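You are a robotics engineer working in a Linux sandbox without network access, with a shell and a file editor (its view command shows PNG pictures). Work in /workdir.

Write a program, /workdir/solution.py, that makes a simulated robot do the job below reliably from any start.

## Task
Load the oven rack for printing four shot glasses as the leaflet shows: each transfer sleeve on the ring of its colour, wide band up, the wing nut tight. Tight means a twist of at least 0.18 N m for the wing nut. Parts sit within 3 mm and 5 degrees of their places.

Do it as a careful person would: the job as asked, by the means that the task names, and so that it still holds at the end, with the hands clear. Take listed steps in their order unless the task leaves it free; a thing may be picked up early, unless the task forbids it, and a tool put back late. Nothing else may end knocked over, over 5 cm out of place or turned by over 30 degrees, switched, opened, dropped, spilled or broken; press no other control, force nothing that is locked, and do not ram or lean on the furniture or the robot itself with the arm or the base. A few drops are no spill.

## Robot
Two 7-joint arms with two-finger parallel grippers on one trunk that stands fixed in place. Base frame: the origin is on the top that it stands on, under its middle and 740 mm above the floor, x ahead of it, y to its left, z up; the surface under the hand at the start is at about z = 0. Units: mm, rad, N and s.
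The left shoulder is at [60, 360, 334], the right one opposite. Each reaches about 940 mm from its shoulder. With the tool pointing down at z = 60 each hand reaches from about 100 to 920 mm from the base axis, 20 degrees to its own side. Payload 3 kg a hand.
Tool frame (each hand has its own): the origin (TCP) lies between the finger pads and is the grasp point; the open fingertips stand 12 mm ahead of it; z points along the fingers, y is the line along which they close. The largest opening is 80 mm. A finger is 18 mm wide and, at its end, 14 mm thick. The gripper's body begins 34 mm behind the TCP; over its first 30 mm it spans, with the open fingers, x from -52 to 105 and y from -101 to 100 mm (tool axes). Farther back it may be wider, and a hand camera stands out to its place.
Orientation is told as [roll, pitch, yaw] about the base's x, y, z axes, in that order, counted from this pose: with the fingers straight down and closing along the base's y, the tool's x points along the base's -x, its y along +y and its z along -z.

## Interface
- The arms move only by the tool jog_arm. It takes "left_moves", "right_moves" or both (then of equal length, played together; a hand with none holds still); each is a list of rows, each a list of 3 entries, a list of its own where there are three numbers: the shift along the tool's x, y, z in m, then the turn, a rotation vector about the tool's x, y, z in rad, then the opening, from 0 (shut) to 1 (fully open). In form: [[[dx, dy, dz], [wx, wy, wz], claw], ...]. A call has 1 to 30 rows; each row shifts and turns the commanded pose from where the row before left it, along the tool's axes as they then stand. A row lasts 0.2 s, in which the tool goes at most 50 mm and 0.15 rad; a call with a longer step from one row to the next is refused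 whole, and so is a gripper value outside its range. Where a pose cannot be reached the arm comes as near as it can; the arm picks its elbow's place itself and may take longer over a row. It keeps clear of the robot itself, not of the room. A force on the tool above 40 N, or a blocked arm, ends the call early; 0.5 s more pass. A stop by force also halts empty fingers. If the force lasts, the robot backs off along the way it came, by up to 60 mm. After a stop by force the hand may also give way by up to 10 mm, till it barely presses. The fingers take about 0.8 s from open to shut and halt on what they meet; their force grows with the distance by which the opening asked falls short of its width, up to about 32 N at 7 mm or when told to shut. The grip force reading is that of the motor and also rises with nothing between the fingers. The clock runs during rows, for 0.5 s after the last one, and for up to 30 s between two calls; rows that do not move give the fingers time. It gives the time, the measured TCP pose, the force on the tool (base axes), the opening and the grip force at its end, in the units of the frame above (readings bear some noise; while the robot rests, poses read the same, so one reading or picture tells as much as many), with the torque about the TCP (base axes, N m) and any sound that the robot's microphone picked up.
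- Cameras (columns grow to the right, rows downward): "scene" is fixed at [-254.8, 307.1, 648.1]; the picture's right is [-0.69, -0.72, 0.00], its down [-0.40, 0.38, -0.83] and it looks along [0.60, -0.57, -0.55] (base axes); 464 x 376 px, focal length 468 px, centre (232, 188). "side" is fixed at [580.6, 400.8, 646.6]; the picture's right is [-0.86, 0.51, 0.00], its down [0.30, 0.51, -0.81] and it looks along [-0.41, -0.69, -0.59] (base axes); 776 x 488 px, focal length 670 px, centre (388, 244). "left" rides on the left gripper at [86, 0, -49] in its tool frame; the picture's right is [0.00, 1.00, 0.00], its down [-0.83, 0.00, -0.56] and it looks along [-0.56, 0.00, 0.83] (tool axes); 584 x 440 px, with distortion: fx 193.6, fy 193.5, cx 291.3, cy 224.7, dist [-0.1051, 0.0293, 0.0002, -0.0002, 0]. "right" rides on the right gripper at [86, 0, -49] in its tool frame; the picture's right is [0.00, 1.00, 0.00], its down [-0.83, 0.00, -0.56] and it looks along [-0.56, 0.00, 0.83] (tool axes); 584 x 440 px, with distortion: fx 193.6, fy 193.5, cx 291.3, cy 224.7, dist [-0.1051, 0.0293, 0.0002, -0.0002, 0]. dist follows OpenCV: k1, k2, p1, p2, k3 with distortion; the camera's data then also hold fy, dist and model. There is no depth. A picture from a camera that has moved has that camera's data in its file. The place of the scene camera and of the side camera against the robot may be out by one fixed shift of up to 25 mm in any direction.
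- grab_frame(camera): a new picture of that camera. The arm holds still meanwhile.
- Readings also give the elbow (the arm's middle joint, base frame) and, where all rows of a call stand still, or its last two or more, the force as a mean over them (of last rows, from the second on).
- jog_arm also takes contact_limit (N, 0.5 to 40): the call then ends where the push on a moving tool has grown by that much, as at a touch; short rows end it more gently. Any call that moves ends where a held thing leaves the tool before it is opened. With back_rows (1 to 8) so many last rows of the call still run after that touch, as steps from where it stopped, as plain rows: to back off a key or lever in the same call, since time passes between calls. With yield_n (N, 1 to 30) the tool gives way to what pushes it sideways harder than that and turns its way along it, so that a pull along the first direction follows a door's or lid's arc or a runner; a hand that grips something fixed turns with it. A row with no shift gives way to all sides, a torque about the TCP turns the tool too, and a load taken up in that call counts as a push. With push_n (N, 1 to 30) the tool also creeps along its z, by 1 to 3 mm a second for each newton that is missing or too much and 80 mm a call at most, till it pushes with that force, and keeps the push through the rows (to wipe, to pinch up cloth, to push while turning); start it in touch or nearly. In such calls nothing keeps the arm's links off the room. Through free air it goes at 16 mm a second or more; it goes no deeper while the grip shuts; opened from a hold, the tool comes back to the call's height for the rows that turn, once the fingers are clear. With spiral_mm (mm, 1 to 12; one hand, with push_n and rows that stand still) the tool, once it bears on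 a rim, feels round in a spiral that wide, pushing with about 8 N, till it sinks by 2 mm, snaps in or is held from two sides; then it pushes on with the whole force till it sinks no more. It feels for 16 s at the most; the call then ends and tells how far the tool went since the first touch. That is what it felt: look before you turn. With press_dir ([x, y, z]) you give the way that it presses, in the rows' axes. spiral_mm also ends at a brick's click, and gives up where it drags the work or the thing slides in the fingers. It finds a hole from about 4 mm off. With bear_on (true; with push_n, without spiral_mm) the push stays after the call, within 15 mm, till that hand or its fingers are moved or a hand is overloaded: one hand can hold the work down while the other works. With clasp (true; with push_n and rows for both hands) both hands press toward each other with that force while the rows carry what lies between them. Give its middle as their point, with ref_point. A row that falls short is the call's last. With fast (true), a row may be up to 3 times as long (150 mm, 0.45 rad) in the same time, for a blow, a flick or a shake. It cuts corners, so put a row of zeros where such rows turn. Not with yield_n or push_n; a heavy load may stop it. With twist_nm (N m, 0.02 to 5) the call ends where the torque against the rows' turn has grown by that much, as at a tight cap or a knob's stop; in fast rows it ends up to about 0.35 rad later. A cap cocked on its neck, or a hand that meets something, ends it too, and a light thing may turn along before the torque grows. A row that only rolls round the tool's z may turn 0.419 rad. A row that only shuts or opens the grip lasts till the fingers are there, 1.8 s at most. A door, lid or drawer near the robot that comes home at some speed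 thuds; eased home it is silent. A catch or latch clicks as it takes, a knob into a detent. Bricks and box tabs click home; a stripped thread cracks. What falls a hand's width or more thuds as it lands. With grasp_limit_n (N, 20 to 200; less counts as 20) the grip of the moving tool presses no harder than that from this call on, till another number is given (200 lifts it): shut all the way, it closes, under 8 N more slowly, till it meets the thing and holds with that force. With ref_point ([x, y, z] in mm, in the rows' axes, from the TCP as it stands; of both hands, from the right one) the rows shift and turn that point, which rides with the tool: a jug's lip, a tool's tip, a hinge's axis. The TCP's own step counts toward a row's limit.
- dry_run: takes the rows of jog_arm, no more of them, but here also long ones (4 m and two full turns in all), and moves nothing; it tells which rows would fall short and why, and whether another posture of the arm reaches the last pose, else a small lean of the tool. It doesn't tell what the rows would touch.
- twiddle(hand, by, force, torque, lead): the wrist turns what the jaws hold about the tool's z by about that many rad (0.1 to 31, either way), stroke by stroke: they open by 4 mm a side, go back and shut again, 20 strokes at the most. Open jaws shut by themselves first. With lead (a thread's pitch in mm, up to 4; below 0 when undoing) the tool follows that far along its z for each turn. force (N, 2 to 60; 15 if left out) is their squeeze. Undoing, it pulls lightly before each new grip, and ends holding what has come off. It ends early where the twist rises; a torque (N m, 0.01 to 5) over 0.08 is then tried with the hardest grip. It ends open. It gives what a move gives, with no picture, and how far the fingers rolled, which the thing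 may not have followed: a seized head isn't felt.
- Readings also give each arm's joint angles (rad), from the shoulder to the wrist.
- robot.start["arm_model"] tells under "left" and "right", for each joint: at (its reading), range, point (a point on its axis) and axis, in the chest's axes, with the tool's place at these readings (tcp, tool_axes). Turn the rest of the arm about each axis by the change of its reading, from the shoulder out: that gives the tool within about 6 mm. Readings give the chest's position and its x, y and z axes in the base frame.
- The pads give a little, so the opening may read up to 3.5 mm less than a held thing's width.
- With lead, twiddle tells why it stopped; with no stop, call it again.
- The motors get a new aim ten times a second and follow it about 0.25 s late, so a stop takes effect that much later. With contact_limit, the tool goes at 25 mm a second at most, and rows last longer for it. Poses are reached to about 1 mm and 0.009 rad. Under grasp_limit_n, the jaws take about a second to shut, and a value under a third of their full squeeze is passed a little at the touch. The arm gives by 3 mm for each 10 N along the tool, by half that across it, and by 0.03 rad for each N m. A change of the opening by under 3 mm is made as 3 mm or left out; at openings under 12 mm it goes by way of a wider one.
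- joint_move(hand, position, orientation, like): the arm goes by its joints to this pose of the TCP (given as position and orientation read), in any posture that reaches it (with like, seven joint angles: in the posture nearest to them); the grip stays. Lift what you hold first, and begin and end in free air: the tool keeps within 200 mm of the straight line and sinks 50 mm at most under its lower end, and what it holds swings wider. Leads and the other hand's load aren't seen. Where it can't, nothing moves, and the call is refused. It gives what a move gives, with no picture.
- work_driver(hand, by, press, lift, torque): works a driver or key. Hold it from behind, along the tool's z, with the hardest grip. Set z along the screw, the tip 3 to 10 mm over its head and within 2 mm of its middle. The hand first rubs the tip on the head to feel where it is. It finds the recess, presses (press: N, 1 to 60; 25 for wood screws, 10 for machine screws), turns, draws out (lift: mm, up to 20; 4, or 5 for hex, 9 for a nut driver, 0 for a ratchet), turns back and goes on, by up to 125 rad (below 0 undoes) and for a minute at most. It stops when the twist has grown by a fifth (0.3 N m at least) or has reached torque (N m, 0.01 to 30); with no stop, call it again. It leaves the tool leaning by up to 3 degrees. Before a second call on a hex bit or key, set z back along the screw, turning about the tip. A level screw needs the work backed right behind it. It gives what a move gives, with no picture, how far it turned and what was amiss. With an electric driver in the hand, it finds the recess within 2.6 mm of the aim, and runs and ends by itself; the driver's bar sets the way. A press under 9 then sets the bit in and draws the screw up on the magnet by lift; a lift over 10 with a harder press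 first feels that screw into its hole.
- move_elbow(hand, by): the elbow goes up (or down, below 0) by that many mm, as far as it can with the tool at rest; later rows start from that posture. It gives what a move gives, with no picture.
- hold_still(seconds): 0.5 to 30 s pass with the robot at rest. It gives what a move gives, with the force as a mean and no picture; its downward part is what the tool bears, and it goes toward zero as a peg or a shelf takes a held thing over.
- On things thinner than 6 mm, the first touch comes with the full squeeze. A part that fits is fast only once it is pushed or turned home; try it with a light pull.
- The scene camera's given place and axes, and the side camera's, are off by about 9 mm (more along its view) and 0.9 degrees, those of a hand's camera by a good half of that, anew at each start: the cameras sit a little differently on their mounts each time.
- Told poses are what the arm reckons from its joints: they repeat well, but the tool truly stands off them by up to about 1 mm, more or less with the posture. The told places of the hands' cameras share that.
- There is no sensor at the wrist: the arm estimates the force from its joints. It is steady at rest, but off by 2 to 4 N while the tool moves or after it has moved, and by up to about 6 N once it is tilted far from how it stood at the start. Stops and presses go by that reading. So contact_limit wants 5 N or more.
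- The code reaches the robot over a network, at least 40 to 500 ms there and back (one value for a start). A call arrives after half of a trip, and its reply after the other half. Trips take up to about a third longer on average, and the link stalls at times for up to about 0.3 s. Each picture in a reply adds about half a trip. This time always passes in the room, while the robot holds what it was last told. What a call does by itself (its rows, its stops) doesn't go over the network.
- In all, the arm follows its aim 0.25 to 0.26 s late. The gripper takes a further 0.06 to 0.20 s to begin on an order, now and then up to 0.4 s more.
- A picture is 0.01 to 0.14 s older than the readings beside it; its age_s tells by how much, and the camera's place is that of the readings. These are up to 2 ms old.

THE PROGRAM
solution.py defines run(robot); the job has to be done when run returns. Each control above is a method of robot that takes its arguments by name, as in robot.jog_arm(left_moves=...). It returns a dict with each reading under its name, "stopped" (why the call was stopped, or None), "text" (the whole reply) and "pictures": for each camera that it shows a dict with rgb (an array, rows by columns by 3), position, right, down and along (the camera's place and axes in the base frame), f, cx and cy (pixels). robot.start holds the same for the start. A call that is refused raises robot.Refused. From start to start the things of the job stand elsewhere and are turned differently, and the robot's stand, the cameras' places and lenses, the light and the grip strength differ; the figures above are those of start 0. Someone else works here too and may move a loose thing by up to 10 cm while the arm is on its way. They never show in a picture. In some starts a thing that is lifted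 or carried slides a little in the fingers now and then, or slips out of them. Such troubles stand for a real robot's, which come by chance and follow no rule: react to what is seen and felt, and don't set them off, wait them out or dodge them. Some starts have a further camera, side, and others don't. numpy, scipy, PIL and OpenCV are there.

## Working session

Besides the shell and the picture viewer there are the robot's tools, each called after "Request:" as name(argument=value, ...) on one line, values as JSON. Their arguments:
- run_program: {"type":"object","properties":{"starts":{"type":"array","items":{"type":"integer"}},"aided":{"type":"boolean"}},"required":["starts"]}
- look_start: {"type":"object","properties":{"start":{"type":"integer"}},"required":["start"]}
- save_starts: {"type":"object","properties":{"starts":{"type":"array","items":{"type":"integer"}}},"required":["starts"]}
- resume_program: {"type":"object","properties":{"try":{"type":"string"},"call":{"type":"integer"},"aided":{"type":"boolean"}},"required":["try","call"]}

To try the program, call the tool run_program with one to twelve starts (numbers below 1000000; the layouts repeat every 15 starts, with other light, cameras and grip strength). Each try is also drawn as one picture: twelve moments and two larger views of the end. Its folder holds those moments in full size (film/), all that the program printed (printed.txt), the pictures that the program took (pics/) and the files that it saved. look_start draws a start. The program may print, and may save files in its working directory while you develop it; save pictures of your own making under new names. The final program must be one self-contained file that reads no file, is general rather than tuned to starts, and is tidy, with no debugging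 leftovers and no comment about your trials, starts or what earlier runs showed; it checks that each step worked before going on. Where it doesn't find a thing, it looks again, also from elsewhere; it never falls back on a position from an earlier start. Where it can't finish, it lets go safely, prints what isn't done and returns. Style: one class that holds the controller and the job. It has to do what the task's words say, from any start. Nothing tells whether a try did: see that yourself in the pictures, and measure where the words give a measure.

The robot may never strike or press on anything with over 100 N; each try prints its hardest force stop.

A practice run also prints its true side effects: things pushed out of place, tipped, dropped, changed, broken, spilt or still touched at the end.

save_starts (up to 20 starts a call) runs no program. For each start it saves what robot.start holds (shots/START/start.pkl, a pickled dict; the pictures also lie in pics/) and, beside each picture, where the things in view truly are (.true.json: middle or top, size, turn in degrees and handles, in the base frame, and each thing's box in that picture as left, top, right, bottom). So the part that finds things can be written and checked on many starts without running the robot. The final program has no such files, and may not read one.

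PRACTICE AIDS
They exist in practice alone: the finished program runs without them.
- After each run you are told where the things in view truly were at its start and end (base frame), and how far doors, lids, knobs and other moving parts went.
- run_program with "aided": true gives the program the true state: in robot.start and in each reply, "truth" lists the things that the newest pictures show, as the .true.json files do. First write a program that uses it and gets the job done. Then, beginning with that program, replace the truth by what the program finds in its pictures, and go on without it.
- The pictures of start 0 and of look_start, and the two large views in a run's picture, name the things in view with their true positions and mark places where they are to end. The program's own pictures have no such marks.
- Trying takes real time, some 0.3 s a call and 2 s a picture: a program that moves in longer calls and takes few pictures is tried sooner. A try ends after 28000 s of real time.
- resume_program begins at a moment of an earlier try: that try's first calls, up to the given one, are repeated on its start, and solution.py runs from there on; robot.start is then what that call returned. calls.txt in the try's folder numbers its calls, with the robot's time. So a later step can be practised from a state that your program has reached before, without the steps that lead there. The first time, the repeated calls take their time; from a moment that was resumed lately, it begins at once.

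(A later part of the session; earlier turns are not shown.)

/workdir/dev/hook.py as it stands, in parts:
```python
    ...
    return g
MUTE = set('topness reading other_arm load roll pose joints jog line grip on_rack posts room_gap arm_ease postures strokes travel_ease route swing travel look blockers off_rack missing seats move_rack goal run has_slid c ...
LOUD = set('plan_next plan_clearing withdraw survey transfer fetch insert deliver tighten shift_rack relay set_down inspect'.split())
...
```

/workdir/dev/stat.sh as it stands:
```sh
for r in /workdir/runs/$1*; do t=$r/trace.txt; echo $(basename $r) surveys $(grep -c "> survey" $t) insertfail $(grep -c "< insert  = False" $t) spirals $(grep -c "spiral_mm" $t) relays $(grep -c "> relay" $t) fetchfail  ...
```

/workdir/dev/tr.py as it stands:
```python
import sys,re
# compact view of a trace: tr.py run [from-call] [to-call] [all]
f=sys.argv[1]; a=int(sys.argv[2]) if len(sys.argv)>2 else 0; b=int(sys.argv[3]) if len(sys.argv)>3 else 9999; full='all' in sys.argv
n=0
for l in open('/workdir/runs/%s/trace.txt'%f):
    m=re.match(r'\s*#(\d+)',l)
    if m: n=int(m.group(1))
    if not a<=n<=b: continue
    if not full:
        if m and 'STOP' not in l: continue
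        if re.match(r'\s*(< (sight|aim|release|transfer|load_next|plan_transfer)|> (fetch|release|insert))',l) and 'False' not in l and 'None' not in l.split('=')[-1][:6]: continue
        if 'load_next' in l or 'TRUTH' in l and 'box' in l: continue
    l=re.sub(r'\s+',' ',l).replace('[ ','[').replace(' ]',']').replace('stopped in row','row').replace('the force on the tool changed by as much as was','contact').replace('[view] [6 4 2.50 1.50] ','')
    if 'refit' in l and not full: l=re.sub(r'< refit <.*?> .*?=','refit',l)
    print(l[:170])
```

Request:
run_program(starts=[41,56,48,49,50,51,52,53], aided=true)

```text
start 41: the program ran to its end; ended at 927 s after 543 calls; force stops 0; side effects: none; picture: runs/033_start41/film.png
truly, at the start (base frame, mm): oven rack middle [293.0, -384.0, 59.0], turned -89.0 degrees; white shot glass middle [130.0, -490.0, 40.0], turned -101.0 degrees; sunrise transfer sleeve middle [366.0, -599.0, 37.0], turned -89.0 degrees; silicone wrap middle [150.0, -267.0, 32.0], turned -106.0 degrees; white shot glass middle [248.0, -513.0, 40.0], turned -80.0 degrees; flower transfer sleeve middle [100.0, -583.0, 37.0], turned -84.0 degrees; silicone wrap middle [234.0, -191.0, 32.0], turned -78.0 degrees; white shot glass middle [341.0, -525.0, 40.0], turned -89.0 degrees; mountain transfer sleeve middle [443.0, -622.0, 37.0], turned -67.0 degrees; silicone wrap middle [305.0, -248.0, 32.0], turned -90.0 degrees; white shot glass middle [430.0, -510.0, 40.0], turned -112.0 degrees; wave transfer sleeve middle [291.0, -603.0, 37.0], turned -37.0 degrees; silicone wrap middle [322.0, -174.0, 32.0], turned -85.0 degrees; hold-down cross middle [424.0, -225.0, 8.0], turned -87.0 degrees; wing nut middle [443.0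, -449.0, 11.0], turned -36.0 degrees; leaflet middle [585.0, -441.0, 139.0], turned -90.0 degrees
truly, at the end (base frame, mm): oven rack middle [293.0, -384.0, 59.0], turned -89.0 degrees; white shot glass middle [337.0, -426.0, 48.0], turned -123.0 degrees; sunrise transfer sleeve middle [250.0, -341.0, 45.0], turned -121.0 degrees; silicone wrap middle [336.0, -426.0, 40.0], turned -121.0 degrees; white shot glass middle [336.0, -340.0, 48.0], turned -86.0 degrees; flower transfer sleeve middle [250.0, -428.0, 45.0], turned -165.0 degrees; silicone wrap middle [334.0, -341.0, 40.0], turned -98.0 degrees; white shot glass middle [251.0, -427.0, 48.0], turned -163.0 degrees; mountain transfer sleeve middle [336.0, -426.0, 45.0], turned -161.0 degrees; silicone wrap middle [250.0, -428.0, 40.0], turned -143.0 degrees; white shot glass middle [250.0, -341.0, 48.0], turned 148.0 degrees; wave transfer sleeve middle [335.0, -340.0, 45.0], turned -31.0 degrees; silicone wrap middle [249.0, -341.0, 40.0], turned -53.0 degrees; hold-down cross middle [293.0, -383.0, 96.0], turned -179.0 degrees; wing nut middle [293.0, -384.0, 115.0], turned 113.0 degrees
The rack is loaded and the wing nut is tight.

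start 56: the program ran to its end; ended at 786 s after 593 calls; force stops 0; side effects: none; picture: runs/033_start56/film.png
truly, at the start (base frame, mm): oven rack middle [293.0, -384.0, 59.0], turned -89.0 degrees; sunrise transfer sleeve middle [366.0, -599.0, 37.0], turned -89.0 degrees; silicone wrap middle [150.0, -267.0, 32.0], turned -106.0 degrees; white shot glass middle [248.0, -513.0, 40.0], turned -80.0 degrees; silicone wrap middle [234.0, -191.0, 32.0], turned -78.0 degrees; white shot glass middle [341.0, -525.0, 40.0], turned -89.0 degrees; mountain transfer sleeve middle [443.0, -622.0, 37.0], turned -67.0 degrees; silicone wrap middle [305.0, -248.0, 32.0], turned -90.0 degrees; white shot glass middle [430.0, -510.0, 40.0], turned -112.0 degrees; wave transfer sleeve middle [291.0, -603.0, 37.0], turned -37.0 degrees; silicone wrap middle [322.0, -174.0, 32.0], turned -85.0 degrees; hold-down cross middle [424.0, -225.0, 8.0], turned -87.0 degrees; wing nut middle [443.0, -449.0, 11.0], turned -36.0 degrees; leaflet middle [585.0, -441.0, 139.0], turned -90.0 degrees; shipping label middle [412.0, -65.0, 75.0], turned -90.0 degrees; label feeder middle [438.0, -65.0, 38.0], turned -90.0 degrees
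truly, at the end (base frame, mm): oven rack middle [293.0, -384.0, 59.0], turned -89.0 degrees; white shot glass middle [337.0, -426.0, 48.0], turned -115.0 degrees; sunrise transfer sleeve middle [249.0, -343.0, 45.0], turned -121.0 degrees; silicone wrap middle [336.0, -424.0, 40.0], turned -131.0 degrees; white shot glass middle [336.0, -340.0, 48.0], turned -86.0 degrees; flower transfer sleeve middle [250.0, -427.0, 45.0], turned 163.0 degrees; silicone wrap middle [335.0, -341.0, 40.0], turned -138.0 degrees; white shot glass middle [251.0, -427.0, 48.0], turned -178.0 degrees; mountain transfer sleeve middle [336.0, -425.0, 45.0], turned 175.0 degrees; silicone wrap middle [251.0, -428.0, 40.0], turned -158.0 degrees; white shot glass middle [249.0, -342.0, 48.0], turned 151.0 degrees; wave transfer sleeve middle [335.0, -340.0, 45.0], turned -35.0 degrees; silicone wrap middle [249.0, -343.0, 40.0], turned -50.0 degrees; hold-down cross middle [292.0, -384.0, 96.0], turned 1.0 degrees; wing nut middle [293.0, -384.0, 115.0], turned 125.0 degrees
truly, parts that move: brown carton right top flap turns from 90 (shut) to 0 (open) degrees: -0 at the start, -0 to -0 on the way, -0 at the end
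The rack is loaded and the wing nut is tight.

start 48: the program ran to its end; ended at 1103 s after 738 calls; force stops 0; side effects: none; picture: runs/033_start48/film.png
truly, at the start (base frame, mm): oven rack middle [261.0, -397.0, 59.0], turned -90.0 degrees; white shot glass middle [131.0, -512.0, 40.0], turned -127.0 degrees; sunrise transfer sleeve middle [359.0, -591.0, 37.0], turned -79.0 degrees; silicone wrap middle [229.0, -237.0, 32.0], turned -90.0 degrees; white shot glass middle [383.0, -430.0, 40.0], turned -91.0 degrees; flower transfer sleeve middle [209.0, -601.0, 37.0], turned -93.0 degrees; silicone wrap middle [117.0, -171.0, 32.0], turned -60.0 degrees; white shot glass middle [466.0, -409.0, 40.0], turned -71.0 degrees; mountain transfer sleeve middle [452.0, -551.0, 37.0], turned -60.0 degrees; silicone wrap middle [317.0, -263.0, 32.0], turned -82.0 degrees; white shot glass middle [450.0, -477.0, 40.0], turned -73.0 degrees; wave transfer sleeve middle [277.0, -615.0, 37.0], turned -49.0 degrees; silicone wrap middle [287.0, -151.0, 32.0], turned -73.0 degrees; hold-down cross middle [435.0, -229.0, 8.0], turned -83.0 degrees; wing nut middle [451.0, -331.0, 11.0], turned -10.0 degrees; shipping label middle [412.0, -65.0, 75.0], turned -90.0 degrees
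truly, at the end (base frame, mm): oven rack middle [283.0, -381.0, 59.0], turned -84.0 degrees; white shot glass middle [330.0, -419.0, 48.0], turned -54.0 degrees; sunrise transfer sleeve middle [236.0, -342.0, 45.0], turned -68.0 degrees; silicone wrap middle [320.0, -335.0, 40.0], turned -152.0 degrees; white shot glass middle [321.0, -333.0, 48.0], turned -70.0 degrees; flower transfer sleeve middle [245.0, -428.0, 45.0], turned -166.0 degrees; silicone wrap middle [330.0, -421.0, 40.0], turned -144.0 degrees; white shot glass middle [235.0, -342.0, 48.0], turned -178.0 degrees; mountain transfer sleeve middle [330.0, -420.0, 45.0], turned -163.0 degrees; silicone wrap middle [245.0, -428.0, 40.0], turned -136.0 degrees; white shot glass middle [244.0, -428.0, 48.0], turned 136.0 degrees; wave transfer sleeve middle [321.0, -334.0, 45.0], turned -58.0 degrees; silicone wrap middle [237.0, -342.0, 40.0], turned 129.0 degrees; hold-down cross middle [282.0, -381.0, 96.0], turned 6.0 degrees; wing nut middle [283.0, -381.0, 115.0], turned 63.0 degrees
truly, parts that move: brown carton back bottom flap turns from 90 (shut) to 0 (open) degrees: 0 at the start, 0 to 0 on the way, 0 at the end; brown carton right bottom flap turns from 90 (shut) to 0 (open) degrees: -0 at the start, -0 to -0 on the way, -0 at the end; brown carton back wall turns from 90 (shut) to 0 (open) degrees: 178 at the start, 178 to 178 on the way, 178 at the end
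The rack is loaded and the wing nut is tight.

start 49: the program ran to its end; ended at 418 s after 234 calls; force stops 1, the hardest at 40 N; side effects: none; picture: runs/033_start49/film.png
truly, at the start (base frame, mm): oven rack middle [269.0, -400.0, 59.0], turned -92.0 degrees; white shot glass middle [128.0, -497.0, 40.0], turned -79.0 degrees; sunrise transfer sleeve middle [359.0, -607.0, 37.0], turned -94.0 degrees; silicone wrap middle [179.0, -263.0, 32.0], turned -100.0 degrees; white shot glass middle [286.0, -529.0, 40.0], turned -88.0 degrees; flower transfer sleeve middle [182.0, -627.0, 37.0], turned -102.0 degrees; silicone wrap middle [157.0, -143.0, 32.0], turned -91.0 degrees; white shot glass middle [407.0, -419.0, 40.0], turned -115.0 degrees; mountain transfer sleeve middle [449.0, -632.0, 37.0], turned -52.0 degrees; silicone wrap middle [277.0, -240.0, 32.0], turned -84.0 degrees; white shot glass middle [423.0, -515.0, 40.0], turned -64.0 degrees; wave transfer sleeve middle [347.0, -530.0, 37.0], turned -15.0 degrees; silicone wrap middle [268.0, -149.0, 32.0], turned -83.0 degrees; hold-down cross middle [422.0, -206.0, 8.0], turned -87.0 degrees; wing nut middle [446.0, -321.0, 11.0], turned -28.0 degrees; shipping label middle [412.0, -65.0, 75.0], turned -90.0 degrees
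truly, at the end (base frame, mm): oven rack middle [285.0, -396.0, 59.0], turned -93.0 degrees; white shot glass middle [331.0, -355.0, 48.0], turned -39.0 degrees; sunrise transfer sleeve middle [359.0, -607.0, 37.0], turned -94.0 degrees; silicone wrap middle [179.0, -263.0, 32.0], turned -100.0 degrees; white shot glass middle [-9.0, -532.0, 40.0], turned 117.0 degrees; flower transfer sleeve middle [182.0, -627.0, 37.0], turned -102.0 degrees; silicone wrap middle [157.0, -143.0, 32.0], turned -91.0 degrees; white shot glass middle [240.0, -436.0, 48.0], turned 144.0 degrees; mountain transfer sleeve middle [449.0, -632.0, 37.0], turned -52.0 degrees; silicone wrap middle [277.0, -240.0, 32.0], turned -84.0 degrees; white shot glass middle [244.0, -350.0, 48.0], turned -157.0 degrees; wave transfer sleeve middle [446.0, -504.0, 37.0], turned 82.0 degrees; silicone wrap middle [268.0, -149.0, 32.0], turned -83.0 degrees; hold-down cross middle [422.0, -206.0, 8.0], turned -87.0 degrees; wing nut middle [446.0, -321.0, 11.0], turned -28.0 degrees
Stopped: a glass could not be put down. Not done: put on every glass, put on every sleeve, put on every wrap, put on every cross, put on every nut, tighten the wing nut.

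start 50: the program ran to its end; ended at 1066 s after 581 calls; force stops 1, the hardest at 40 N; side effects: none; picture: runs/033_start50/film.png
truly, at the start (base frame, mm): oven rack middle [245.0, -390.0, 59.0], turned -93.0 degrees; white shot glass middle [208.0, -525.0, 40.0], turned -97.0 degrees; sunrise transfer sleeve middle [363.0, -638.0, 37.0], turned -83.0 degrees; silicone wrap middle [220.0, -243.0, 32.0], turned -114.0 degrees; white shot glass middle [290.0, -532.0, 40.0], turned -94.0 degrees; flower transfer sleeve middle [171.0, -632.0, 37.0], turned -51.0 degrees; silicone wrap middle [169.0, -147.0, 32.0], turned -106.0 degrees; white shot glass middle [403.0, -463.0, 40.0], turned -78.0 degrees; mountain transfer sleeve middle [448.0, -568.0, 37.0], turned -65.0 degrees; silicone wrap middle [313.0, -253.0, 32.0], turned -97.0 degrees; white shot glass middle [377.0, -529.0, 40.0], turned -105.0 degrees; wave transfer sleeve middle [279.0, -599.0, 37.0], turned -47.0 degrees; silicone wrap middle [298.0, -154.0, 32.0], turned -82.0 degrees; hold-down cross middle [425.0, -210.0, 8.0], turned -84.0 degrees; wing nut middle [459.0, -346.0, 11.0], turned -53.0 degrees; shipping label middle [412.0, -65.0, 75.0], turned -90.0 degrees
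truly, at the end (base frame, mm): oven rack middle [282.0, -387.0, 59.0], turned -92.0 degrees; white shot glass middle [324.0, -432.0, 48.0], turned -122.0 degrees; sunrise transfer sleeve middle [241.0, -342.0, 45.0], turned -100.0 degrees; silicone wrap middle [324.0, -432.0, 40.0], turned -141.0 degrees; white shot glass middle [327.0, -346.0, 48.0], turned -148.0 degrees; flower transfer sleeve middle [236.0, -429.0, 45.0], turned 164.0 degrees; silicone wrap middle [327.0, -346.0, 40.0], turned -127.0 degrees; white shot glass middle [241.0, -342.0, 48.0], turned -88.0 degrees; mountain transfer sleeve middle [324.0, -431.0, 45.0], turned 173.0 degrees; silicone wrap middle [236.0, -430.0, 40.0], turned -138.0 degrees; white shot glass middle [237.0, -428.0, 48.0], turned 163.0 degrees; wave transfer sleeve middle [327.0, -345.0, 45.0], turned -98.0 degrees; silicone wrap middle [241.0, -342.0, 40.0], turned 176.0 degrees; hold-down cross middle [282.0, -387.0, 96.0], turned -2.0 degrees; wing nut middle [282.0, -387.0, 115.0], turned 75.0 degrees
The rack is loaded and the wing nut is tight.

start 51: the program ran to its end; ended at 808 s after 504 calls; force stops 0; side effects: none; picture: runs/033_start51/film.png
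truly, at the start (base frame, mm): oven rack middle [237.0, -397.0, 59.0], turned -85.0 degrees; white shot glass middle [224.0, -534.0, 40.0], turned -97.0 degrees; sunrise transfer sleeve middle [365.0, -624.0, 37.0], turned -108.0 degrees; silicone wrap middle [176.0, -252.0, 32.0], turned -97.0 degrees; white shot glass middle [294.0, -531.0, 40.0], turned -83.0 degrees; flower transfer sleeve middle [156.0, -561.0, 37.0], turned -49.0 degrees; silicone wrap middle [234.0, -159.0, 32.0], turned -95.0 degrees; white shot glass middle [403.0, -406.0, 40.0], turned -85.0 degrees; mountain transfer sleeve middle [450.0, -617.0, 37.0], turned -38.0 degrees; silicone wrap middle [266.0, -240.0, 32.0], turned -107.0 degrees; white shot glass middle [394.0, -498.0, 40.0], turned -88.0 degrees; wave transfer sleeve middle [260.0, -609.0, 37.0], turned -50.0 degrees; silicone wrap middle [305.0, -165.0, 32.0], turned -90.0 degrees; hold-down cross middle [414.0, -226.0, 8.0], turned -96.0 degrees; wing nut middle [445.0, -345.0, 11.0], turned -17.0 degrees; leaflet middle [658.0, 175.0, 139.0], turned -90.0 degrees
truly, at the end (base frame, mm): oven rack middle [278.0, -395.0, 59.0], turned -85.0 degrees; white shot glass middle [325.0, -433.0, 48.0], turned -107.0 degrees; sunrise transfer sleeve middle [231.0, -355.0, 45.0], turned -121.0 degrees; silicone wrap middle [324.0, -434.0, 40.0], turned -157.0 degrees; white shot glass middle [317.0, -349.0, 48.0], turned -94.0 degrees; flower transfer sleeve middle [238.0, -441.0, 45.0], turned -88.0 degrees; silicone wrap middle [238.0, -442.0, 40.0], turned -145.0 degrees; white shot glass middle [238.0, -441.0, 48.0], turned 175.0 degrees; mountain transfer sleeve middle [324.0, -434.0, 45.0], turned 160.0 degrees; silicone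 wrap middle [317.0, -348.0, 40.0], turned -125.0 degrees; white shot glass middle [231.0, -356.0, 48.0], turned -94.0 degrees; wave transfer sleeve middle [317.0, -348.0, 45.0], turned -129.0 degrees; silicone wrap middle [232.0, -354.0, 40.0], turned -64.0 degrees; hold-down cross middle [278.0, -394.0, 96.0], turned 5.0 degrees; wing nut middle [278.0, -395.0, 115.0], turned 124.0 degrees
The rack is loaded and the wing nut is tight.

start 52: the program ran to its end; ended at 787 s after 569 calls; force stops 0; side effects: none; picture: runs/033_start52/film.png
truly, at the start (base frame, mm): oven rack middle [255.0, -291.0, 59.0], turned -81.0 degrees; white shot glass middle [211.0, -423.0, 40.0], turned -88.0 degrees; sunrise transfer sleeve middle [434.0, -406.0, 37.0], turned -114.0 degrees; silicone wrap middle [104.0, -204.0, 32.0], turned -76.0 degrees; white shot glass middle [290.0, -426.0, 40.0], turned -90.0 degrees; flower transfer sleeve middle [181.0, -501.0, 37.0], turned -49.0 degrees; silicone wrap middle [118.0, -63.0, 32.0], turned -85.0 degrees; white shot glass middle [441.0, -341.0, 40.0], turned -79.0 degrees; mountain transfer sleeve middle [371.0, -494.0, 37.0], turned -80.0 degrees; silicone wrap middle [346.0, -138.0, 32.0], turned -78.0 degrees; white shot glass middle [509.0, -333.0, 40.0], turned -90.0 degrees; wave transfer sleeve middle [265.0, -536.0, 37.0], turned -31.0 degrees; silicone wrap middle [250.0, -89.0, 32.0], turned -108.0 degrees; hold-down cross middle [461.0, -130.0, 8.0], turned -85.0 degrees; wing nut middle [424.0, -261.0, 11.0], turned -49.0 degrees; leaflet middle [628.0, -232.0, 139.0], turned -90.0 degrees
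truly, at the end (base frame, mm): oven rack middle [271.0, -290.0, 59.0], turned -82.0 degrees; white shot glass middle [307.0, -241.0, 48.0], turned -5.0 degrees; sunrise transfer sleeve middle [222.0, -253.0, 45.0], turned -121.0 degrees; silicone wrap middle [308.0, -241.0, 40.0], turned -102.0 degrees; white shot glass middle [319.0, -326.0, 48.0], turned -59.0 degrees; flower transfer sleeve middle [235.0, -338.0, 45.0], turned -101.0 degrees; silicone wrap middle [320.0, -326.0, 40.0], turned -39.0 degrees; white shot glass middle [222.0, -253.0, 48.0], turned -56.0 degrees; mountain transfer sleeve middle [319.0, -326.0, 45.0], turned -124.0 degrees; silicone wrap middle [235.0, -338.0, 40.0], turned -155.0 degrees; white shot glass middle [233.0, -338.0, 48.0], turned 83.0 degrees; wave transfer sleeve middle [308.0, -241.0, 45.0], turned -83.0 degrees; silicone wrap middle [221.0, -253.0, 40.0], turned -60.0 degrees; hold-down cross middle [271.0, -289.0, 96.0], turned 8.0 degrees; wing nut middle [271.0, -290.0, 115.0], turned -43.0 degrees
The rack is loaded and the wing nut is tight.

start 53: the program ran to its end; ended at 719 s after 547 calls; force stops 0; side effects: none; picture: runs/033_start53/film.png
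truly, at the start (base frame, mm): oven rack middle [238.0, -386.0, 59.0], turned -93.0 degrees; white shot glass middle [198.0, -528.0, 40.0], turned -104.0 degrees; sunrise transfer sleeve middle [295.0, -527.0, 37.0], turned -104.0 degrees; silicone wrap middle [226.0, -246.0, 32.0], turned -90.0 degrees; white shot glass middle [395.0, -438.0, 40.0], turned -116.0 degrees; flower transfer sleeve middle [134.0, -516.0, 37.0], turned -87.0 degrees; silicone wrap middle [157.0, -185.0, 32.0], turned -89.0 degrees; white shot glass middle [475.0, -437.0, 40.0], turned -97.0 degrees; mountain transfer sleeve middle [501.0, -580.0, 37.0], turned -60.0 degrees; silicone wrap middle [306.0, -248.0, 32.0], turned -88.0 degrees; white shot glass middle [421.0, -504.0, 40.0], turned -109.0 degrees; wave transfer sleeve middle [330.0, -629.0, 37.0], turned -44.0 degrees; silicone wrap middle [259.0, -149.0, 32.0], turned -111.0 degrees; hold-down cross middle [437.0, -218.0, 8.0], turned -89.0 degrees; wing nut middle [412.0, -336.0, 11.0], turned -12.0 degrees; shipping label middle [412.0, -65.0, 75.0], turned -90.0 degrees
truly, at the end (base frame, mm): oven rack middle [275.0, -369.0, 59.0], turned -90.0 degrees; white shot glass middle [318.0, -412.0, 48.0], turned -112.0 degrees; sunrise transfer sleeve middle [231.0, -325.0, 45.0], turned -133.0 degrees; silicone wrap middle [317.0, -326.0, 40.0], turned -125.0 degrees; white shot glass middle [318.0, -326.0, 48.0], turned -93.0 degrees; flower transfer sleeve middle [232.0, -413.0, 45.0], turned -109.0 degrees; silicone wrap middle [319.0, -412.0, 40.0], turned -137.0 degrees; white shot glass middle [231.0, -326.0, 48.0], turned 165.0 degrees; mountain transfer sleeve middle [318.0, -413.0, 45.0], turned 125.0 degrees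; silicone wrap middle [231.0, -412.0, 40.0], turned -128.0 degrees; white shot glass middle [232.0, -412.0, 48.0], turned 132.0 degrees; wave transfer sleeve middle [317.0, -326.0, 45.0], turned -101.0 degrees; silicone wrap middle [231.0, -326.0, 40.0], turned -158.0 degrees; hold-down cross middle [275.0, -369.0, 96.0], turned -1.0 degrees; wing nut middle [275.0, -369.0, 115.0], turned -29.0 degrees
The rack is loaded and the wing nut is tight.
```

```bash
cd /workdir && sh dev/stat.sh 033; grep -n "passed its limit\|leant on" runs/033_start{49,50}/trace.txt | sed 's/  */ /g' | cut -c1-260; python dev/tr.py 033_start49 100 240 | grep -v "spot_parts\|views_from\|calibrate\|refit\|plan_transfer\|measure_held\|find_\|map_\|free_spots\|access" | cut -c1-150 | head -90
```

```text
033_start41 surveys 2 insertfail 0 spirals 1 relays 0 fetchfail 1 delivfail 0 stands 0 left 0 leant 0 blocked 0 fallen 0 tracebacks 0
033_start48 surveys 6 insertfail 0 spirals 1 relays 0 fetchfail 0 delivfail 0 stands 0 left 0 leant 0 blocked 0 fallen 5 tracebacks 0
033_start49 surveys 2 insertfail 0 spirals 0 relays 3 fetchfail 1 delivfail 2 stands 2 left 1 leant 3 blocked 2 fallen 1 tracebacks 0
033_start50 surveys 2 insertfail 0 spirals 0 relays 0 fetchfail 1 delivfail 0 stands 0 left 0 leant 0 blocked 0 fallen 0 tracebacks 0
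033_start51 surveys 1 insertfail 0 spirals 0 relays 0 fetchfail 0 delivfail 0 stands 0 left 0 leant 0 blocked 0 fallen 0 tracebacks 0
033_start52 surveys 2 insertfail 0 spirals 0 relays 0 fetchfail 1 delivfail 0 stands 0 left 0 leant 0 blocked 0 fallen 0 tracebacks 0
033_start53 surveys 2 insertfail 0 spirals 0 relays 0 fetchfail 1 delivfail 0 stands 0 left 0 leant 0 blocked 0 fallen 0 tracebacks 0
033_start56 surveys 2 insertfail 0 spirals 0 relays 0 fetchfail 1 delivfail 0 stands 0 left 0 leant 0 blocked 0 fallen 0 tracebacks 0
runs/033_start49/trace.txt:645: #227 joint r t403 [-0.4, -529.1, 184.2] [5, 75, -161] F [0.5, -1.9, -3.0] Tz 0.27 w 37.1 19.7 q [-0.9, -0.8, -1.7, 2.8, -0.0, 1.5, 0.8] STOP stopped (right hand): the arm was blocked; the commanded pose is now the measured one {
runs/033_start49/trace.txt:648: #228 joint r t404 [-0.4, -530.0, 185.2] [4, 75, -161] F [-0.1, -0.9, -2.9] Tz 0.16 w 37.1 19.6 q [-1.0, -0.8, -1.7, 2.8, -0.0, 1.5, 0.8] STOP stopped (right hand): the arm was blocked; the commanded pose is now the measured one 
runs/033_start49/trace.txt:654: #232 joint r t417 [-30.2, -521.8, 189.7] [1, 74, -162] F [1.6, -0.5, -2.3] Tz 0.15 w 53.9 0.1 q [-0.9, -0.7, -1.7, 2.7, -0.0, 1.6, 0.7] STOP stopped (right hand): the force on the tool passed its limit at 40 N (the readings are 
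runs/033_start50/trace.txt:1112: #425 jog_a r t711 [458.5, -345.7, 15.5] [0, 34, 157] F [1.0, 2.2, 0.1] Tz -0.32 w 33.7 0.0 {'contact_limit': 7} STOP stopped in row 2 (right hand): the force on the tool passed its limit at 40 N (the readings are from after the
 #100 jog_a r t140 [287.8, -526.1, 161.5] [0, 34, 30] F [1.6, -2.3, 0.7] Tz -0.25 w 0.0 14.6 STOP row 4 (right hand): the held thing left the tool; th
 < fetch = False (5s) 
 < transfer = False (5s) 
 > survey glass 
 TRUTH white shot glass [235.0, -507.0, 19.0] yaw -106.0 tilt 90 [-3.0, 41.0] 
 < spot_fallen [18] glass = [<glass [273.39 -518.26 19.] y164 tilt90.0 q0.78>] (14s) 
 < survey = None (90s) 
 < in_place <glass [243.54 -350.06 7.79] y-93 q0.63 @orange> = True 
 < in_place <glass [239.2 -435.53 8.34] y-101 q0.68 @pink> = True 
 < in_place <glass [127.66 -496.89 -0.] y0 q0.62> = None 
 < in_place <glass [273.39 -518.26 19.] y164 tilt90.0 q0.78> = None 
 > plan_next glass [blue green] 
 < in_place <glass [243.54 -350.06 7.79] y-93 q0.63 @orange> = True 
 < in_place <glass [239.2 -435.53 8.34] y-101 q0.68 @pink> = True 
 < in_place <glass [127.66 -496.89 -0.] y0 q0.62> = None 
 < in_place <glass [273.39 -518.26 19.] y164 tilt90.0 q0.78> = None 
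 < plan_next = [<glass [127.66 -496.89 -0.] y0 q0.62> <glass [330.36 -354.97 8.13] y-3 @blue> {sort={height=80.00 radius=19.00 hold=70.00 opening=54.0
 > transfer <glass [127.66 -496.89 -0.] y0 q0.62> <glass [330.36 -354.97 8.13] y-3 @blue> {sort={height=80.00 radius=19.00 hold=70.00 opening=54.00 wi
 > fetch <glass [127.66 -496.89 -0.] y0 q0.62> {sort={height=80.00 radius=19.00 hold=70.00 opening=54.00 width=37.30 entry=38.00 seat=8.00 aside=0.00 
 TRUTH white shot glass [163.0, -518.0, 145.0] yaw -79.0 tilt 0 [105.0, 185.0] 
 < fetch = True (10s) 
 > deliver <glass [127.89 -496.81 -0.] y0 q0.62> <glass [330.36 -354.97 8.13] y-3 @blue> {yaw=0.20 pitch=0.73 ease=1.37 hover=[369.53 -346.86 105.]} -
 TRUTH white shot glass [372.0, -346.0, 141.0] yaw -39.0 tilt 2 [100.0, 182.0] 
 TRUTH white shot glass [330.0, -355.0, 84.0] yaw -39.0 tilt 0 [44.0, 124.0] 
 TRUTH white shot glass [330.0, -355.0, 86.0] yaw -39.0 tilt 0 [46.0, 126.0] 
 TRUTH white shot glass [332.0, -356.0, 87.0] yaw -39.0 tilt 0 [47.0, 127.0] 
 < insert = True (7s) 
 TRUTH white shot glass [331.0, -355.0, 48.0] yaw -39.0 tilt 0 [8.0, 88.0] 
 < deliver = True (11s) 
 < in_place <glass [243.48 -350.22 8.2] y-93 q0.63 @orange> = True 
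 < in_place <glass [239.26 -435.69 8.75] y-101 q0.68 @pink> = True 
 < in_place <glass [273.39 -518.26 19.] y164 tilt90.0 q0.78> = None 
 < in_place <glass [330.49 -355.07 8.13] y42 q0.62 @blue> = True 
 > plan_next glass [green] 
 < in_place <glass [243.48 -350.22 8.2] y-93 q0.63 @orange> = True 
 < in_place <glass [239.26 -435.69 8.75] y-101 q0.68 @pink> = True 
 < in_place <glass [273.39 -518.26 19.] y164 tilt90.0 q0.78> = None 
 < in_place <glass [330.49 -355.07 8.13] y42 q0.62 @blue> = True 
 > relay <glass [273.39 -518.26 19.] y164 tilt90.0 q0.78> <glass [325.48 -440.87 8.54] y-3 @green> 0 
 < relay = None 
 > plan_clearing <glass [273.39 -518.26 19.] y164 tilt90.0 q0.78> 
 < plan_clearing = [<sleeve:blue [346.89 -530.64 -0.] y0 q0.70> <sleeve [445. -505. 0.] y0> {sort={height=74.00 radius=20.50 hold=66.00 opening=56.00 
 < plan_next = [<sleeve:blue [346.89 -530.64 -0.] y0 q0.70> <sleeve [445. -505. 0.] y0> {sort={height=74.00 radius=20.50 hold=66.00 opening=56.00 widt
 > transfer <sleeve:blue [346.89 -530.64 -0.] y0 q0.70> <sleeve [445. -505. 0.] y0> {sort={height=74.00 radius=20.50 hold=66.00 opening=56.00 width=41
 TRUTH wave transfer sleeve [378.0, -506.0, 143.0] yaw -15.0 tilt 1 [106.0, 180.0] 
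 < fetch = True (6s) 
 > deliver <sleeve:blue [346.77 -529.97 -0.] y0 q0.70> <sleeve [445. -505. 0.] y0> {yaw=2.36 pitch=0.59 ease=1.30 hover=[416.72 -476.72 105.]} 1.70 
 REFUSED joint_move [414.73868325064353, -474.73868331407704, 175.1451878627751] it found no way there; nothing moved 
 TRUTH wave transfer sleeve [417.0, -477.0, 142.0] yaw 82.0 tilt 0 [105.0, 179.0] 
 < stand [445. -505. 0.] 1.70 = True 
 TRUTH wave transfer sleeve [446.0, -504.0, 37.0] yaw 82.0 tilt 0 [0.0, 74.0] 
 < deliver = True (6s) 
 < in_place <glass [243.48 -350.22 8.2] y-93 q0.63 @orange> = True 
 < in_place <glass [239.26 -435.69 8.75] y-101 q0.68 @pink> = True 
 < in_place <glass [273.39 -518.26 19.] y164 tilt90.0 q0.78> = None 
 < in_place <glass [330.49 -355.07 8.13] y42 q0.62 @blue> = True 
 > plan_next glass [green] 
 < in_place <glass [243.48 -350.22 8.2] y-93 q0.63 @orange> = True 
 < in_place <glass [239.26 -435.69 8.75] y-101 q0.68 @pink> = True 
 < in_place <glass [273.39 -518.26 19.] y164 tilt90.0 q0.78> = None 
 < in_place <glass [330.49 -355.07 8.13] y42 q0.62 @blue> = True 
 > relay <glass [273.39 -518.26 19.] y164 tilt90.0 q0.78> <glass [325.48 -440.87 8.54] y-3 @green> 0 
 < relay = [<glass [240. -565. 19.] y0 tilt90.0> {sort={height=80.00 radius=19.00 hold=16.00 opening=54.00 width=37.30 entry=38.00 seat=8.00 aside=0.0
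 < plan_next = [<glass [273.39 -518.26 19.] y164 tilt90.0 q0.78> <glass [240. -565. 19.] y0 tilt90.0> {sort={height=80.00 radius=19.00 hold=16.00 open
 > transfer <glass [273.39 -518.26 19.] y164 tilt90.0 q0.78> <glass [240. -565. 19.] y0 tilt90.0> {sort={height=80.00 radius=19.00 hold=16.00 opening=
 > fetch <glass [273.39 -518.26 19.] y164 tilt90.0 q0.78> {sort={height=80.00 radius=19.00 hold=16.00 opening=54.00 width=37.30 entry=38.00 seat=8.00 
 TRUTH white shot glass [198.0, -496.0, 165.0] yaw -107.0 tilt 90 [143.0, 188.0] 
 < fetch = True (14s) 
 > deliver <glass [272.12 -518.51 19.] y164 tilt90.0 q0.78> <glass [240. -565. 19.] y0 tilt90.0> {yaw=0.00 pitch=-0.26 ease=0.06 hover=[280. -565. 165
 REFUSED joint_move [294.7059047744872, -565.0, 169.82962913144536] it found no way there; nothing moved 
 TRUTH white shot glass [318.0, -566.0, 165.0] yaw 89.0 tilt 90 [142.0, 187.0] 
 #205 jog_a r t348 [256.8, -566.0, 23.5] [0, -15, 1] F [0.6, -0.3, 0.7] Tz 0.15 w 36.8 19.4 {'contact_limit': 6} STOP row 2 (right hand): contact aske
 < stand [240. -565. 19.] 0.00 = True 
 TRUTH white shot glass [281.0, -566.0, 19.0] yaw 90.0 tilt 90 [-3.0, 41.0] 
 < deliver = True (9s) 
 < in_place <glass [243.48 -350.22 8.2] y-93 q0.63 @orange> = True 
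 < in_place <glass [239.26 -435.69 8.75] y-101 q0.68 @pink> = True 
 < in_place <glass [330.49 -355.07 8.13] y42 q0.62 @blue> = True 
 < in_place <glass [239.72 -565.54 19.] y0 tilt90.0 q0.78> = None 
 > plan_next glass [green] 
 < in_place <glass [243.48 -350.22 8.2] y-93 q0.63 @orange> = True 
 < in_place <glass [239.26 -435.69 8.75] y-101 q0.68 @pink> = True 
 < in_place <glass [330.49 -355.07 8.13] y42 q0.62 @blue> = True 
 < in_place <glass [239.72 -565.54 19.] y0 tilt90.0 q0.78> = None 
 > relay <glass [239.72 -565.54 19.] y0 tilt90.0 q0.78> <glass [325.48 -440.87 8.54] y-3 @green> 0 
 < relay = [<glass [145. -565. 0.] y-67> {sort={height=80.00 radius=19.00 hold=64.00 opening=54.00 width=37.30 entry=38.00 seat=8.00 aside=0.00 squeez
 < plan_next = [<glass [239.72 -565.54 19.] y0 tilt90.0 q0.78> <glass [145. -565. 0.] y-67> {sort={height=80.00 radius=19.00 hold=64.00 opening=54.00 
 > transfer <glass [239.72 -565.54 19.] y0 tilt90.0 q0.78> <glass [145. -565. 0.] y-67> {sort={height=80.00 radius=19.00 hold=64.00 opening=54.00 widt
 > fetch <glass [239.72 -565.54 19.] y0 tilt90.0 q0.78> {sort={height=80.00 radius=19.00 hold=64.00 opening=54.00 width=37.30 entry=38.00 seat=8.00 as
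 TRUTH white shot glass [282.0, -565.0, 164.0] yaw 90.0 tilt 90 [142.0, 186.0] 
```

```bash
cd /workdir && sed -i "s/^MUTE = set('/MUTE = set('in_place /" dev/hook.py; python dev/tr.py 033_start49 209 240 all | grep -v "in_place\|refit\|sight\|pic " | cut -c1-250; sed -n '645p;654p' runs/033_start49/trace.txt | cut -c150-; python dev/tr.py 033_start50 418 428 all | cut -c1-200
```

```text
 TRUTH white shot glass [281.0, -566.0, 19.0] yaw 90.0 tilt 90 [-3.0, 41.0] 
 < deliver = True (9s) 
 < transfer = True (23s) 
 < load_next glass [green] = True (74s) 
 > plan_next glass [green] 
 < plan_transfer <glass [239.72 -565.54 19.] y0 tilt90.0 q0.78> <glass [325.48 -440.87 8.54] y-3 @green> = None 
 > relay <glass [239.72 -565.54 19.] y0 tilt90.0 q0.78> <glass [325.48 -440.87 8.54] y-3 @green> 0 
 < free_spots <glass [239.72 -565.54 19.] y0 tilt90.0 q0.78> = [12] 
 < access <glass [239.72 -565.54 19.] y0 tilt90.0 q0.78> [13] arr(487, 4) = 2.00 
 < access <glass [145. -565. 0.] y-67> [{sort={height=80.00 radius=19.00 hold=64.00 opening=54.00 width=37.30 entry=38.00 seat=8.00 aside=0.00 squeeze=0.00 release=8.00 f
 < access <glass [220. -535. 0.] y-48> [{sort={height=80.00 radius=19.00 hold=64.00 opening=54.00 width=37.30 entry=38.00 seat=8.00 aside=0.00 squeeze=0.00 release=8.00 f
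 < access <glass [235. -580. 0.] y-51> [{sort={height=80.00 radius=19.00 hold=64.00 opening=54.00 width=37.30 entry=38.00 seat=8.00 aside=0.00 squeeze=0.00 release=8.00 f
 < access <glass [265. -625. 0.] y-52> [{sort={height=80.00 radius=19.00 hold=64.00 opening=54.00 width=37.30 entry=38.00 seat=8.00 aside=0.00 squeeze=0.00 release=8.00 f
 < access <glass [430. -385. 0.] y-4> [{sort={height=80.00 radius=19.00 hold=64.00 opening=54.00 width=37.30 entry=38.00 seat=8.00 aside=0.00 squeeze=0.00 release=8.00 fo
 < access <glass [430. -430. 0.] y-11> [{sort={height=80.00 radius=19.00 hold=64.00 opening=54.00 width=37.30 entry=38.00 seat=8.00 aside=0.00 squeeze=0.00 release=8.00 f
 < access <glass [280. -565. 0.] y-43> [{sort={height=80.00 radius=19.00 hold=64.00 opening=54.00 width=37.30 entry=38.00 seat=8.00 aside=0.00 squeeze=0.00 release=8.00 f
 < access <glass [340. -535. 0.] y-32> [{sort={height=80.00 radius=19.00 hold=64.00 opening=54.00 width=37.30 entry=38.00 seat=8.00 aside=0.00 squeeze=0.00 release=8.00 f
 < access <glass [340. -190. 0.] y31> [{sort={height=80.00 radius=19.00 hold=64.00 opening=54.00 width=37.30 entry=38.00 seat=8.00 aside=0.00 squeeze=0.00 release=8.00 fo
 < access <glass [385. -535. 0.] y-28> [{sort={height=80.00 radius=19.00 hold=64.00 opening=54.00 width=37.30 entry=38.00 seat=8.00 aside=0.00 squeeze=0.00 release=8.00 f
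 < access <glass [415. -565. 0.] y-30> [{sort={height=80.00 radius=19.00 hold=64.00 opening=54.00 width=37.30 entry=38.00 seat=8.00 aside=0.00 squeeze=0.00 release=8.00 f
 < access <glass [430. -265. 0.] y14> [{sort={height=80.00 radius=19.00 hold=64.00 opening=54.00 width=37.30 entry=38.00 seat=8.00 aside=0.00 squeeze=0.00 release=8.00 fo
 < plan_transfer <glass [239.72 -565.54 19.] y0 tilt90.0 q0.78> <glass [145. -565. 0.] y-67> = {sort={height=80.00 radius=19.00 hold=64.00 opening=54.00 width=37.30 entry
 < plan_transfer <glass [145. -565. 0.] y-67> <glass [325.48 -440.87 8.54] y-3 @green> <glass [239.72 -565.54 19.] y0 tilt90.0 q0.78> = {sort={height=80.00 radius=19.00 h
 < relay = [<glass [145. -565. 0.] y-67> {sort={height=80.00 radius=19.00 hold=64.00 opening=54.00 width=37.30 entry=38.00 seat=8.00 aside=0.00 squeeze=0.00 release=8.00 
 < plan_next = [<glass [239.72 -565.54 19.] y0 tilt90.0 q0.78> <glass [145. -565. 0.] y-67> {sort={height=80.00 radius=19.00 hold=64.00 opening=54.00 width=37.30 entry=38
 > transfer <glass [239.72 -565.54 19.] y0 tilt90.0 q0.78> <glass [145. -565. 0.] y-67> {sort={height=80.00 radius=19.00 hold=64.00 opening=54.00 width=37.30 entry=38.00 
 > fetch <glass [239.72 -565.54 19.] y0 tilt90.0 q0.78> {sort={height=80.00 radius=19.00 hold=64.00 opening=54.00 width=37.30 entry=38.00 seat=8.00 aside=0.00 squeeze=0.0
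 #210 joint r t366 [298.4, -544.8, 165.0] [6, -4, -29] F [0.9, -1.4, 0.6] Tz 0.08 w 53.9 0.1 q [-1.6, -0.8, 1.1, 3.0, 1.1, 1.0, -1.0] 
 #211 joint r t371 [304.1, -564.8, 169.6] [0, -2, -180] F [0.5, -0.3, 0.4] Tz 0.04 w 53.9 0.0 q [-1.9, -1.3, 1.4, 2.8, 1.3, 1.4, 1.6] 
 #212 jog_a r t372 [304.1, -564.8, 169.6] [0, -2, -180] F [0.6, -0.4, 0.4] Tz 0.05 w 53.9 0.2 
 #214 jog_a r t374 [302.5, -566.5, 48.7] [0, -2, -180] F [0.0, -1.8, 1.0] Tz 0.08 w 53.9 0.1 
 #216 jog_a r t375 [303.6, -566.0, 46.6] [0, -2, -180] F [0.4, -2.1, 1.6] Tz 0.01 w 53.9 0.0 
 #217 jog_a r t376 [302.0, -566.7, 24.5] [0, -2, 180] F [0.5, -1.3, 0.6] Tz 0.23 w 53.9 0.1 {'contact_limit': 7} 
 #218 jog_a r t378 [302.0, -566.8, 24.4] [0, -2, 180] F [0.4, -1.2, 0.8] Tz 0.22 w 37.1 20.1 
 #219 jog_a r t380 [302.6, -566.3, 49.2] [0, -2, -180] F [-0.2, 0.9, 0.2] Tz -0.09 w 37.1 19.6 
 #220 jog_a r t382 [304.2, -565.5, 169.8] [0, -2, -180] F [-0.2, -0.5, 0.1] Tz -0.2 w 37.1 20.0 
 TRUTH white shot glass [282.0, -565.0, 164.0] yaw 90.0 tilt 90 [142.0, 186.0] 
 < measure_held view = [0.55 [-0.45 0.55 0.11 -0.37 0.08 0.]] 
 < fetch = True (10s) 
 > deliver <glass [238.54 -566.61 19.] y0 tilt90.0 q0.78> <glass [145. -565. 0.] y-67> {yaw=3.14 pitch=1.54 ease=0.61 hover=[65. -565.03 105.]} 0.00 
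 #222 joint r t392 [268.5, -536.8, 379.3] [-2, 37, -162] F [0.4, -1.1, -1.6] Tz 0.16 w 37.1 19.9 q [-1.4, -1.1, 0.2, 2.9, 0.8, 1.5, 1.4] 
 #223 joint r t394 [202.4, -521.6, 379.3] [-11, 34, 172] F [1.1, -1.4, -2.0] Tz 0.26 w 37.1 19.5 q [-1.9, -1.4, 0.3, 2.9, 0.8, 1.9, 1.5] 
 #224 joint r t397 [-258.9, -182.6, 181.7] [6, 23, 135] F [-0.2, -1.8, -0.4] Tz 0.22 w 37.1 19.7 q [-2.3, -0.6, -1.4, 2.6, -0.4, 1.1, 0.6] 
 #225 joint r t400 [-53.8, -453.5, 184.8] [-52, 41, 160] F [0.4, 0.2, -1.9] Tz -0.1 w 37.1 20.5 q [-1.3, -0.4, -1.3, 2.8, -0.3, 1.6, 1.0] 
 #226 joint r t402 [-13.9, -520.9, 186.3] [4, 73, -160] F [0.7, 0.4, -3.3] Tz 0.04 w 37.1 19.5 q [-1.0, -0.8, -1.7, 2.8, -0.1, 1.5, 0.8] 
 #227 joint r t403 [-0.4, -529.1, 184.2] [5, 75, -161] F [0.5, -1.9, -3.0] Tz 0.27 w 37.1 19.7 q [-0.9, -0.8, -1.7, 2.8, -0.0, 1.5, 0.8] STOP stopped (right hand): the ar
 < deliver = False (19s) 
 > deliver <glass [238.54 -566.61 19.] y0 tilt90.0 q0.78> <glass [238.54 -566.61 19.] y0 tilt90.0 q0.78> {yaw=3.15 pitch=-0.03 ease=1.02 hover=[239.72 -565.54 165.]} 0.00
 #228 joint r t404 [-0.4, -530.0, 185.2] [4, 75, -161] F [-0.1, -0.9, -2.9] Tz 0.16 w 37.1 19.6 q [-1.0, -0.8, -1.7, 2.8, -0.0, 1.5, 0.8] STOP stopped (right hand): the a
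 < deliver = False 
> withdraw 
 #229 jog_a r t410 [0.0, -528.9, 65.4] [4, 75, -161] F [1.2, -1.0, 0.4] Tz 0.21 w 37.1 19.7 {'contact_limit': 6} STOP row 7 (right hand): contact asked; the commanded pos
 #230 jog_a r t411 [-0.9, -529.0, 65.3] [4, 75, -161] F [1.1, -0.7, -0.7] Tz 0.26 w 53.9 0.0 
 #231 jog_a r t416 [-0.5, -529.4, 180.3] [4, 75, -161] F [1.0, -0.7, -0.9] Tz -0.08 w 53.9 0.0 {'contact_limit': 15} 
 #232 joint r t417 [-30.2, -521.8, 189.7] [1, 74, -162] F [1.6, -0.5, -2.3] Tz 0.15 w 53.9 0.1 q [-0.9, -0.7, -1.7, 2.7, -0.0, 1.6, 0.7] STOP stopped (right hand): the fo
< withdraw = None (5s) 
END real 413 s, robot 417 s, 232 calls, 68 pics 
topped (right hand): the arm was blocked; the commanded pose is now the measured one {'the right wrist leant on something, up to 40 N': ''}
topped (right hand): the force on the tool passed its limit at 40 N (the readings are from after the stop); the commanded pose is now the measured on {'the right wrist leant on something, up to 173 N': '', 'hardest press of base, trunk or arm so far': '84 N'}
 #418 pic [118] 
 < refit <cross [282.32 -386.44 88.38] y87> [view] = <cross [282.83 -386.56 88.38] y85 q0.28> 
 < refit <cross [282.32 -386.44 88.38] y92> [view] = <cross [282.88 -386.8 88.38] y94 q0.31> 
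 < refit <cross [282.32 -386.44 88.38] y98> [view] = <cross [282.58 -386.78 88.38] y98 q0.28> 
 < refit <cross [282.32 -386.44 88.38] y104> [view] = <cross [282.92 -386.72 88.38] y105 q0.30> 
 < refit <cross [282.32 -386.44 88.38] y110> [view] = <cross [282.89 -386.72 88.38] y110 q0.30> 
 < refit <cross [282.32 -386.44 88.38] y115> [view] = <cross [282.84 -386.55 88.38] y116 q0.28> 
 < refit <cross [282.32 -386.44 88.38] y121> [view] = <cross [282.71 -386.58 88.38] y121 q0.34> 
 < refit <cross [282.32 -386.44 88.38] y127> [view] = <cross [282.76 -386.72 88.38] y128 q0.30> 
 < refit <cross [282.32 -386.44 88.38] y133> [view] = <cross [282.9 -386.62 88.38] y133 q0.79> 
 < refit <cross [282.32 -386.44 88.38] y138> [view] = <cross [282.86 -386.61 88.38] y139 q0.29> 
 < refit <cross [282.32 -386.44 88.38] y144> [view] = <cross [282.78 -386.74 88.38] y144 q0.31> 
 < refit <cross [282.32 -386.44 88.38] y150> [view] = <cross [282.91 -386.64 88.38] y151 q0.30> 
 < refit <cross [282.32 -386.44 88.38] y156> [view] = <cross [282.49 -386.71 88.38] y154 q0.27> 
 < refit <cross [282.32 -386.44 88.38] y161> [view] = <cross [282.83 -386.89 88.38] y160 q0.31> 
 < refit <cross [282.32 -386.44 88.38] y167> [view] = <cross [282.84 -386.81 88.38] y166 q0.29> 
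 < refit <cross [282.32 -386.44 88.38] y173> [view] = <cross [282.88 -386.75 88.38] y172 q0.28> 
 < deliver = True (9s) 
 < transfer = True (17s) 
 < load_next cross [rod] = True (17s) 
 < in_place <cross [282.32 -386.44 88.38] y133 q0.83 @rod> = True 
< load_all cross = None (50s) 
 < in_place <nut [459.81 -345.73 0.] y126 q0.59> = None 
 > plan_next nut [rod] 
 < in_place <nut [459.81 -345.73 0.] y126 q0.59> = None 
 < plan_transfer <nut [459.81 -345.73 0.] y126 q0.59> <nut [282.63 -386.93 111.41] y-2 @rod> = {sort={height=22.00 radius=9.00 hold=11.00 opening=34.00 width=17.00 entry=
 < plan_next = [<nut [459.81 -345.73 0.] y126 q0.59> <nut [282.63 -386.93 111.41] y-2 @rod> {sort={height=22.00 radius=9.00 hold=11.00 opening=34.00 width=17.00 entry=118
 > transfer <nut [459.81 -345.73 0.] y126 q0.59> <nut [282.63 -386.93 111.41] y-2 @rod> {sort={height=22.00 radius=9.00 hold=11.00 opening=34.00 width=17.00 entry=118.00 
 > fetch <nut [459.81 -345.73 0.] y126 q0.59> {sort={height=22.00 radius=9.00 hold=11.00 opening=34.00 width=17.00 entry=118.00 seat=111.00 aside=0.00 squeeze=0.00 releas
 #419 joint r t702 [420.3, -327.7, 169.5] [0, 34, 156] F [-0.2, 1.1, 0.0] Tz 0.02 w 39.6 0.1 q [-0.8, -0.3, 0.8, 2.8, -1.8, 0.0, -0.9] 
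 #420 jog_a r t704 [420.3, -327.8, 169.3] [0, 34, 156] F [-0.2, 1.2, 0.0] Tz 0.01 w 33.7 0.1 
 #421 pic [119] 
 < refit <nut [459.81 -345.73 0.] y126 q0.59> = <nut [461.21 -346.59 0.] y127 q0.67> 
 < sight <nut [461.21 -346.59 0.] y127 q0.59> = True 
 #422 jog_a r t707 [459.2, -346.3, 39.9] [0, 34, 157] F [1.0, 1.3, 0.6] Tz -0.07 w 33.7 0.1 
 #423 pic [120] 
 < refit <nut [461.21 -346.59 0.] y127 q0.59> = <nut [460.99 -347.12 0.] y127 q0.68> 
 < sight <nut [460.99 -347.12 0.] y127 q0.59> = True 
 #424 jog_a r t709 [458.5, -345.9, 36.9] [0, 34, 157] F [1.0, 1.1, 0.4] Tz 0.01 w 33.7 0.1 
 #425 jog_a r t711 [458.5, -345.7, 15.5] [0, 34, 157] F [1.0, 2.2, 0.1] Tz -0.32 w 33.7 0.0 {'contact_limit': 7} STOP row 2 (right hand): the force on the tool passed its
 #426 jog_a r t712 [458.4, -345.7, 15.6] [0, 34, 157] F [1.1, 2.1, 0.0] Tz -0.32 w 33.7 0.1 
 #427 jog_a r t714 [458.5, -345.7, 40.0] [0, 34, 157] F [1.2, 1.1, -0.1] Tz -0.18 w 33.7 0.0 
 #428 jog_a r t717 [420.7, -328.1, 168.7] [1, 34, 156] F [-0.7, 0.5, -0.6] Tz -0.08 w 33.7 0.2 
 < fetch = False (6s) 
```

```bash
cd /workdir && for r in 41 52 53 56; do echo == $r; grep -B9 "< fetch  = False" runs/033_start$r/trace.txt | grep "STOP\|False\|> fetch" | sed 's/  */ /g' | cut -c1-200; done; echo; grep -n "> survey\|= False\|spot_fallen\|TRUTH.*tilt [1-9][0-9]" runs/033_start48/trace.txt | sed 's/  */ /g' | cut -c1-170 | head -40; ls runs/033_start49/film
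```

```text
== 41
 < sight <cross [ 422.72 -225.02 -0. ] y48 q0.85> = False
 < fetch = False (6s)
== 52
 #383 jog_a r t466 [425.7, -261.9, 15.3] [0, 34, -49] F [0.4, -0.6, 2.6] Tz 0.23 w 33.6 0.6 {'contact_limit': 7} STOP stopped in row 2 (right hand): the force on the tool changed by as much as was ask
 < fetch = False (8s)
== 53
 < sight <sleeve:orange [ 294.79 -526.97 -0. ] y-0 q0.67> = False
 < fetch = False (3s)
== 56
 < fetch = False (7s)

4:> survey 
66: < spot_fallen [18] glass = [] (13s)
286: > survey glass
340: < spot_fallen [16] glass = [] (5s)
362: > survey glass
416: < spot_fallen [16] glass = [] (6s)
438: > survey glass
499: < spot_fallen [16] glass = [] (12s)
521: > survey glass
575: < spot_fallen [16] glass = [] (4s)
597: > survey glass
1371: < in_place <cross [ 281.56 -382. 89.39] y148 q0.75 @rod> = False
1373: < in_place <cross [ 281.56 -382. 89.39] y148 q0.75 @rod> = False
00_0s.png
01_17s.png
02_60s.png
03_77s.png
04_97s.png
05_118s.png
06_140s.png
07_172s.png
08_236s.png
09_277s.png
10_366s.png
11_418s.png
```

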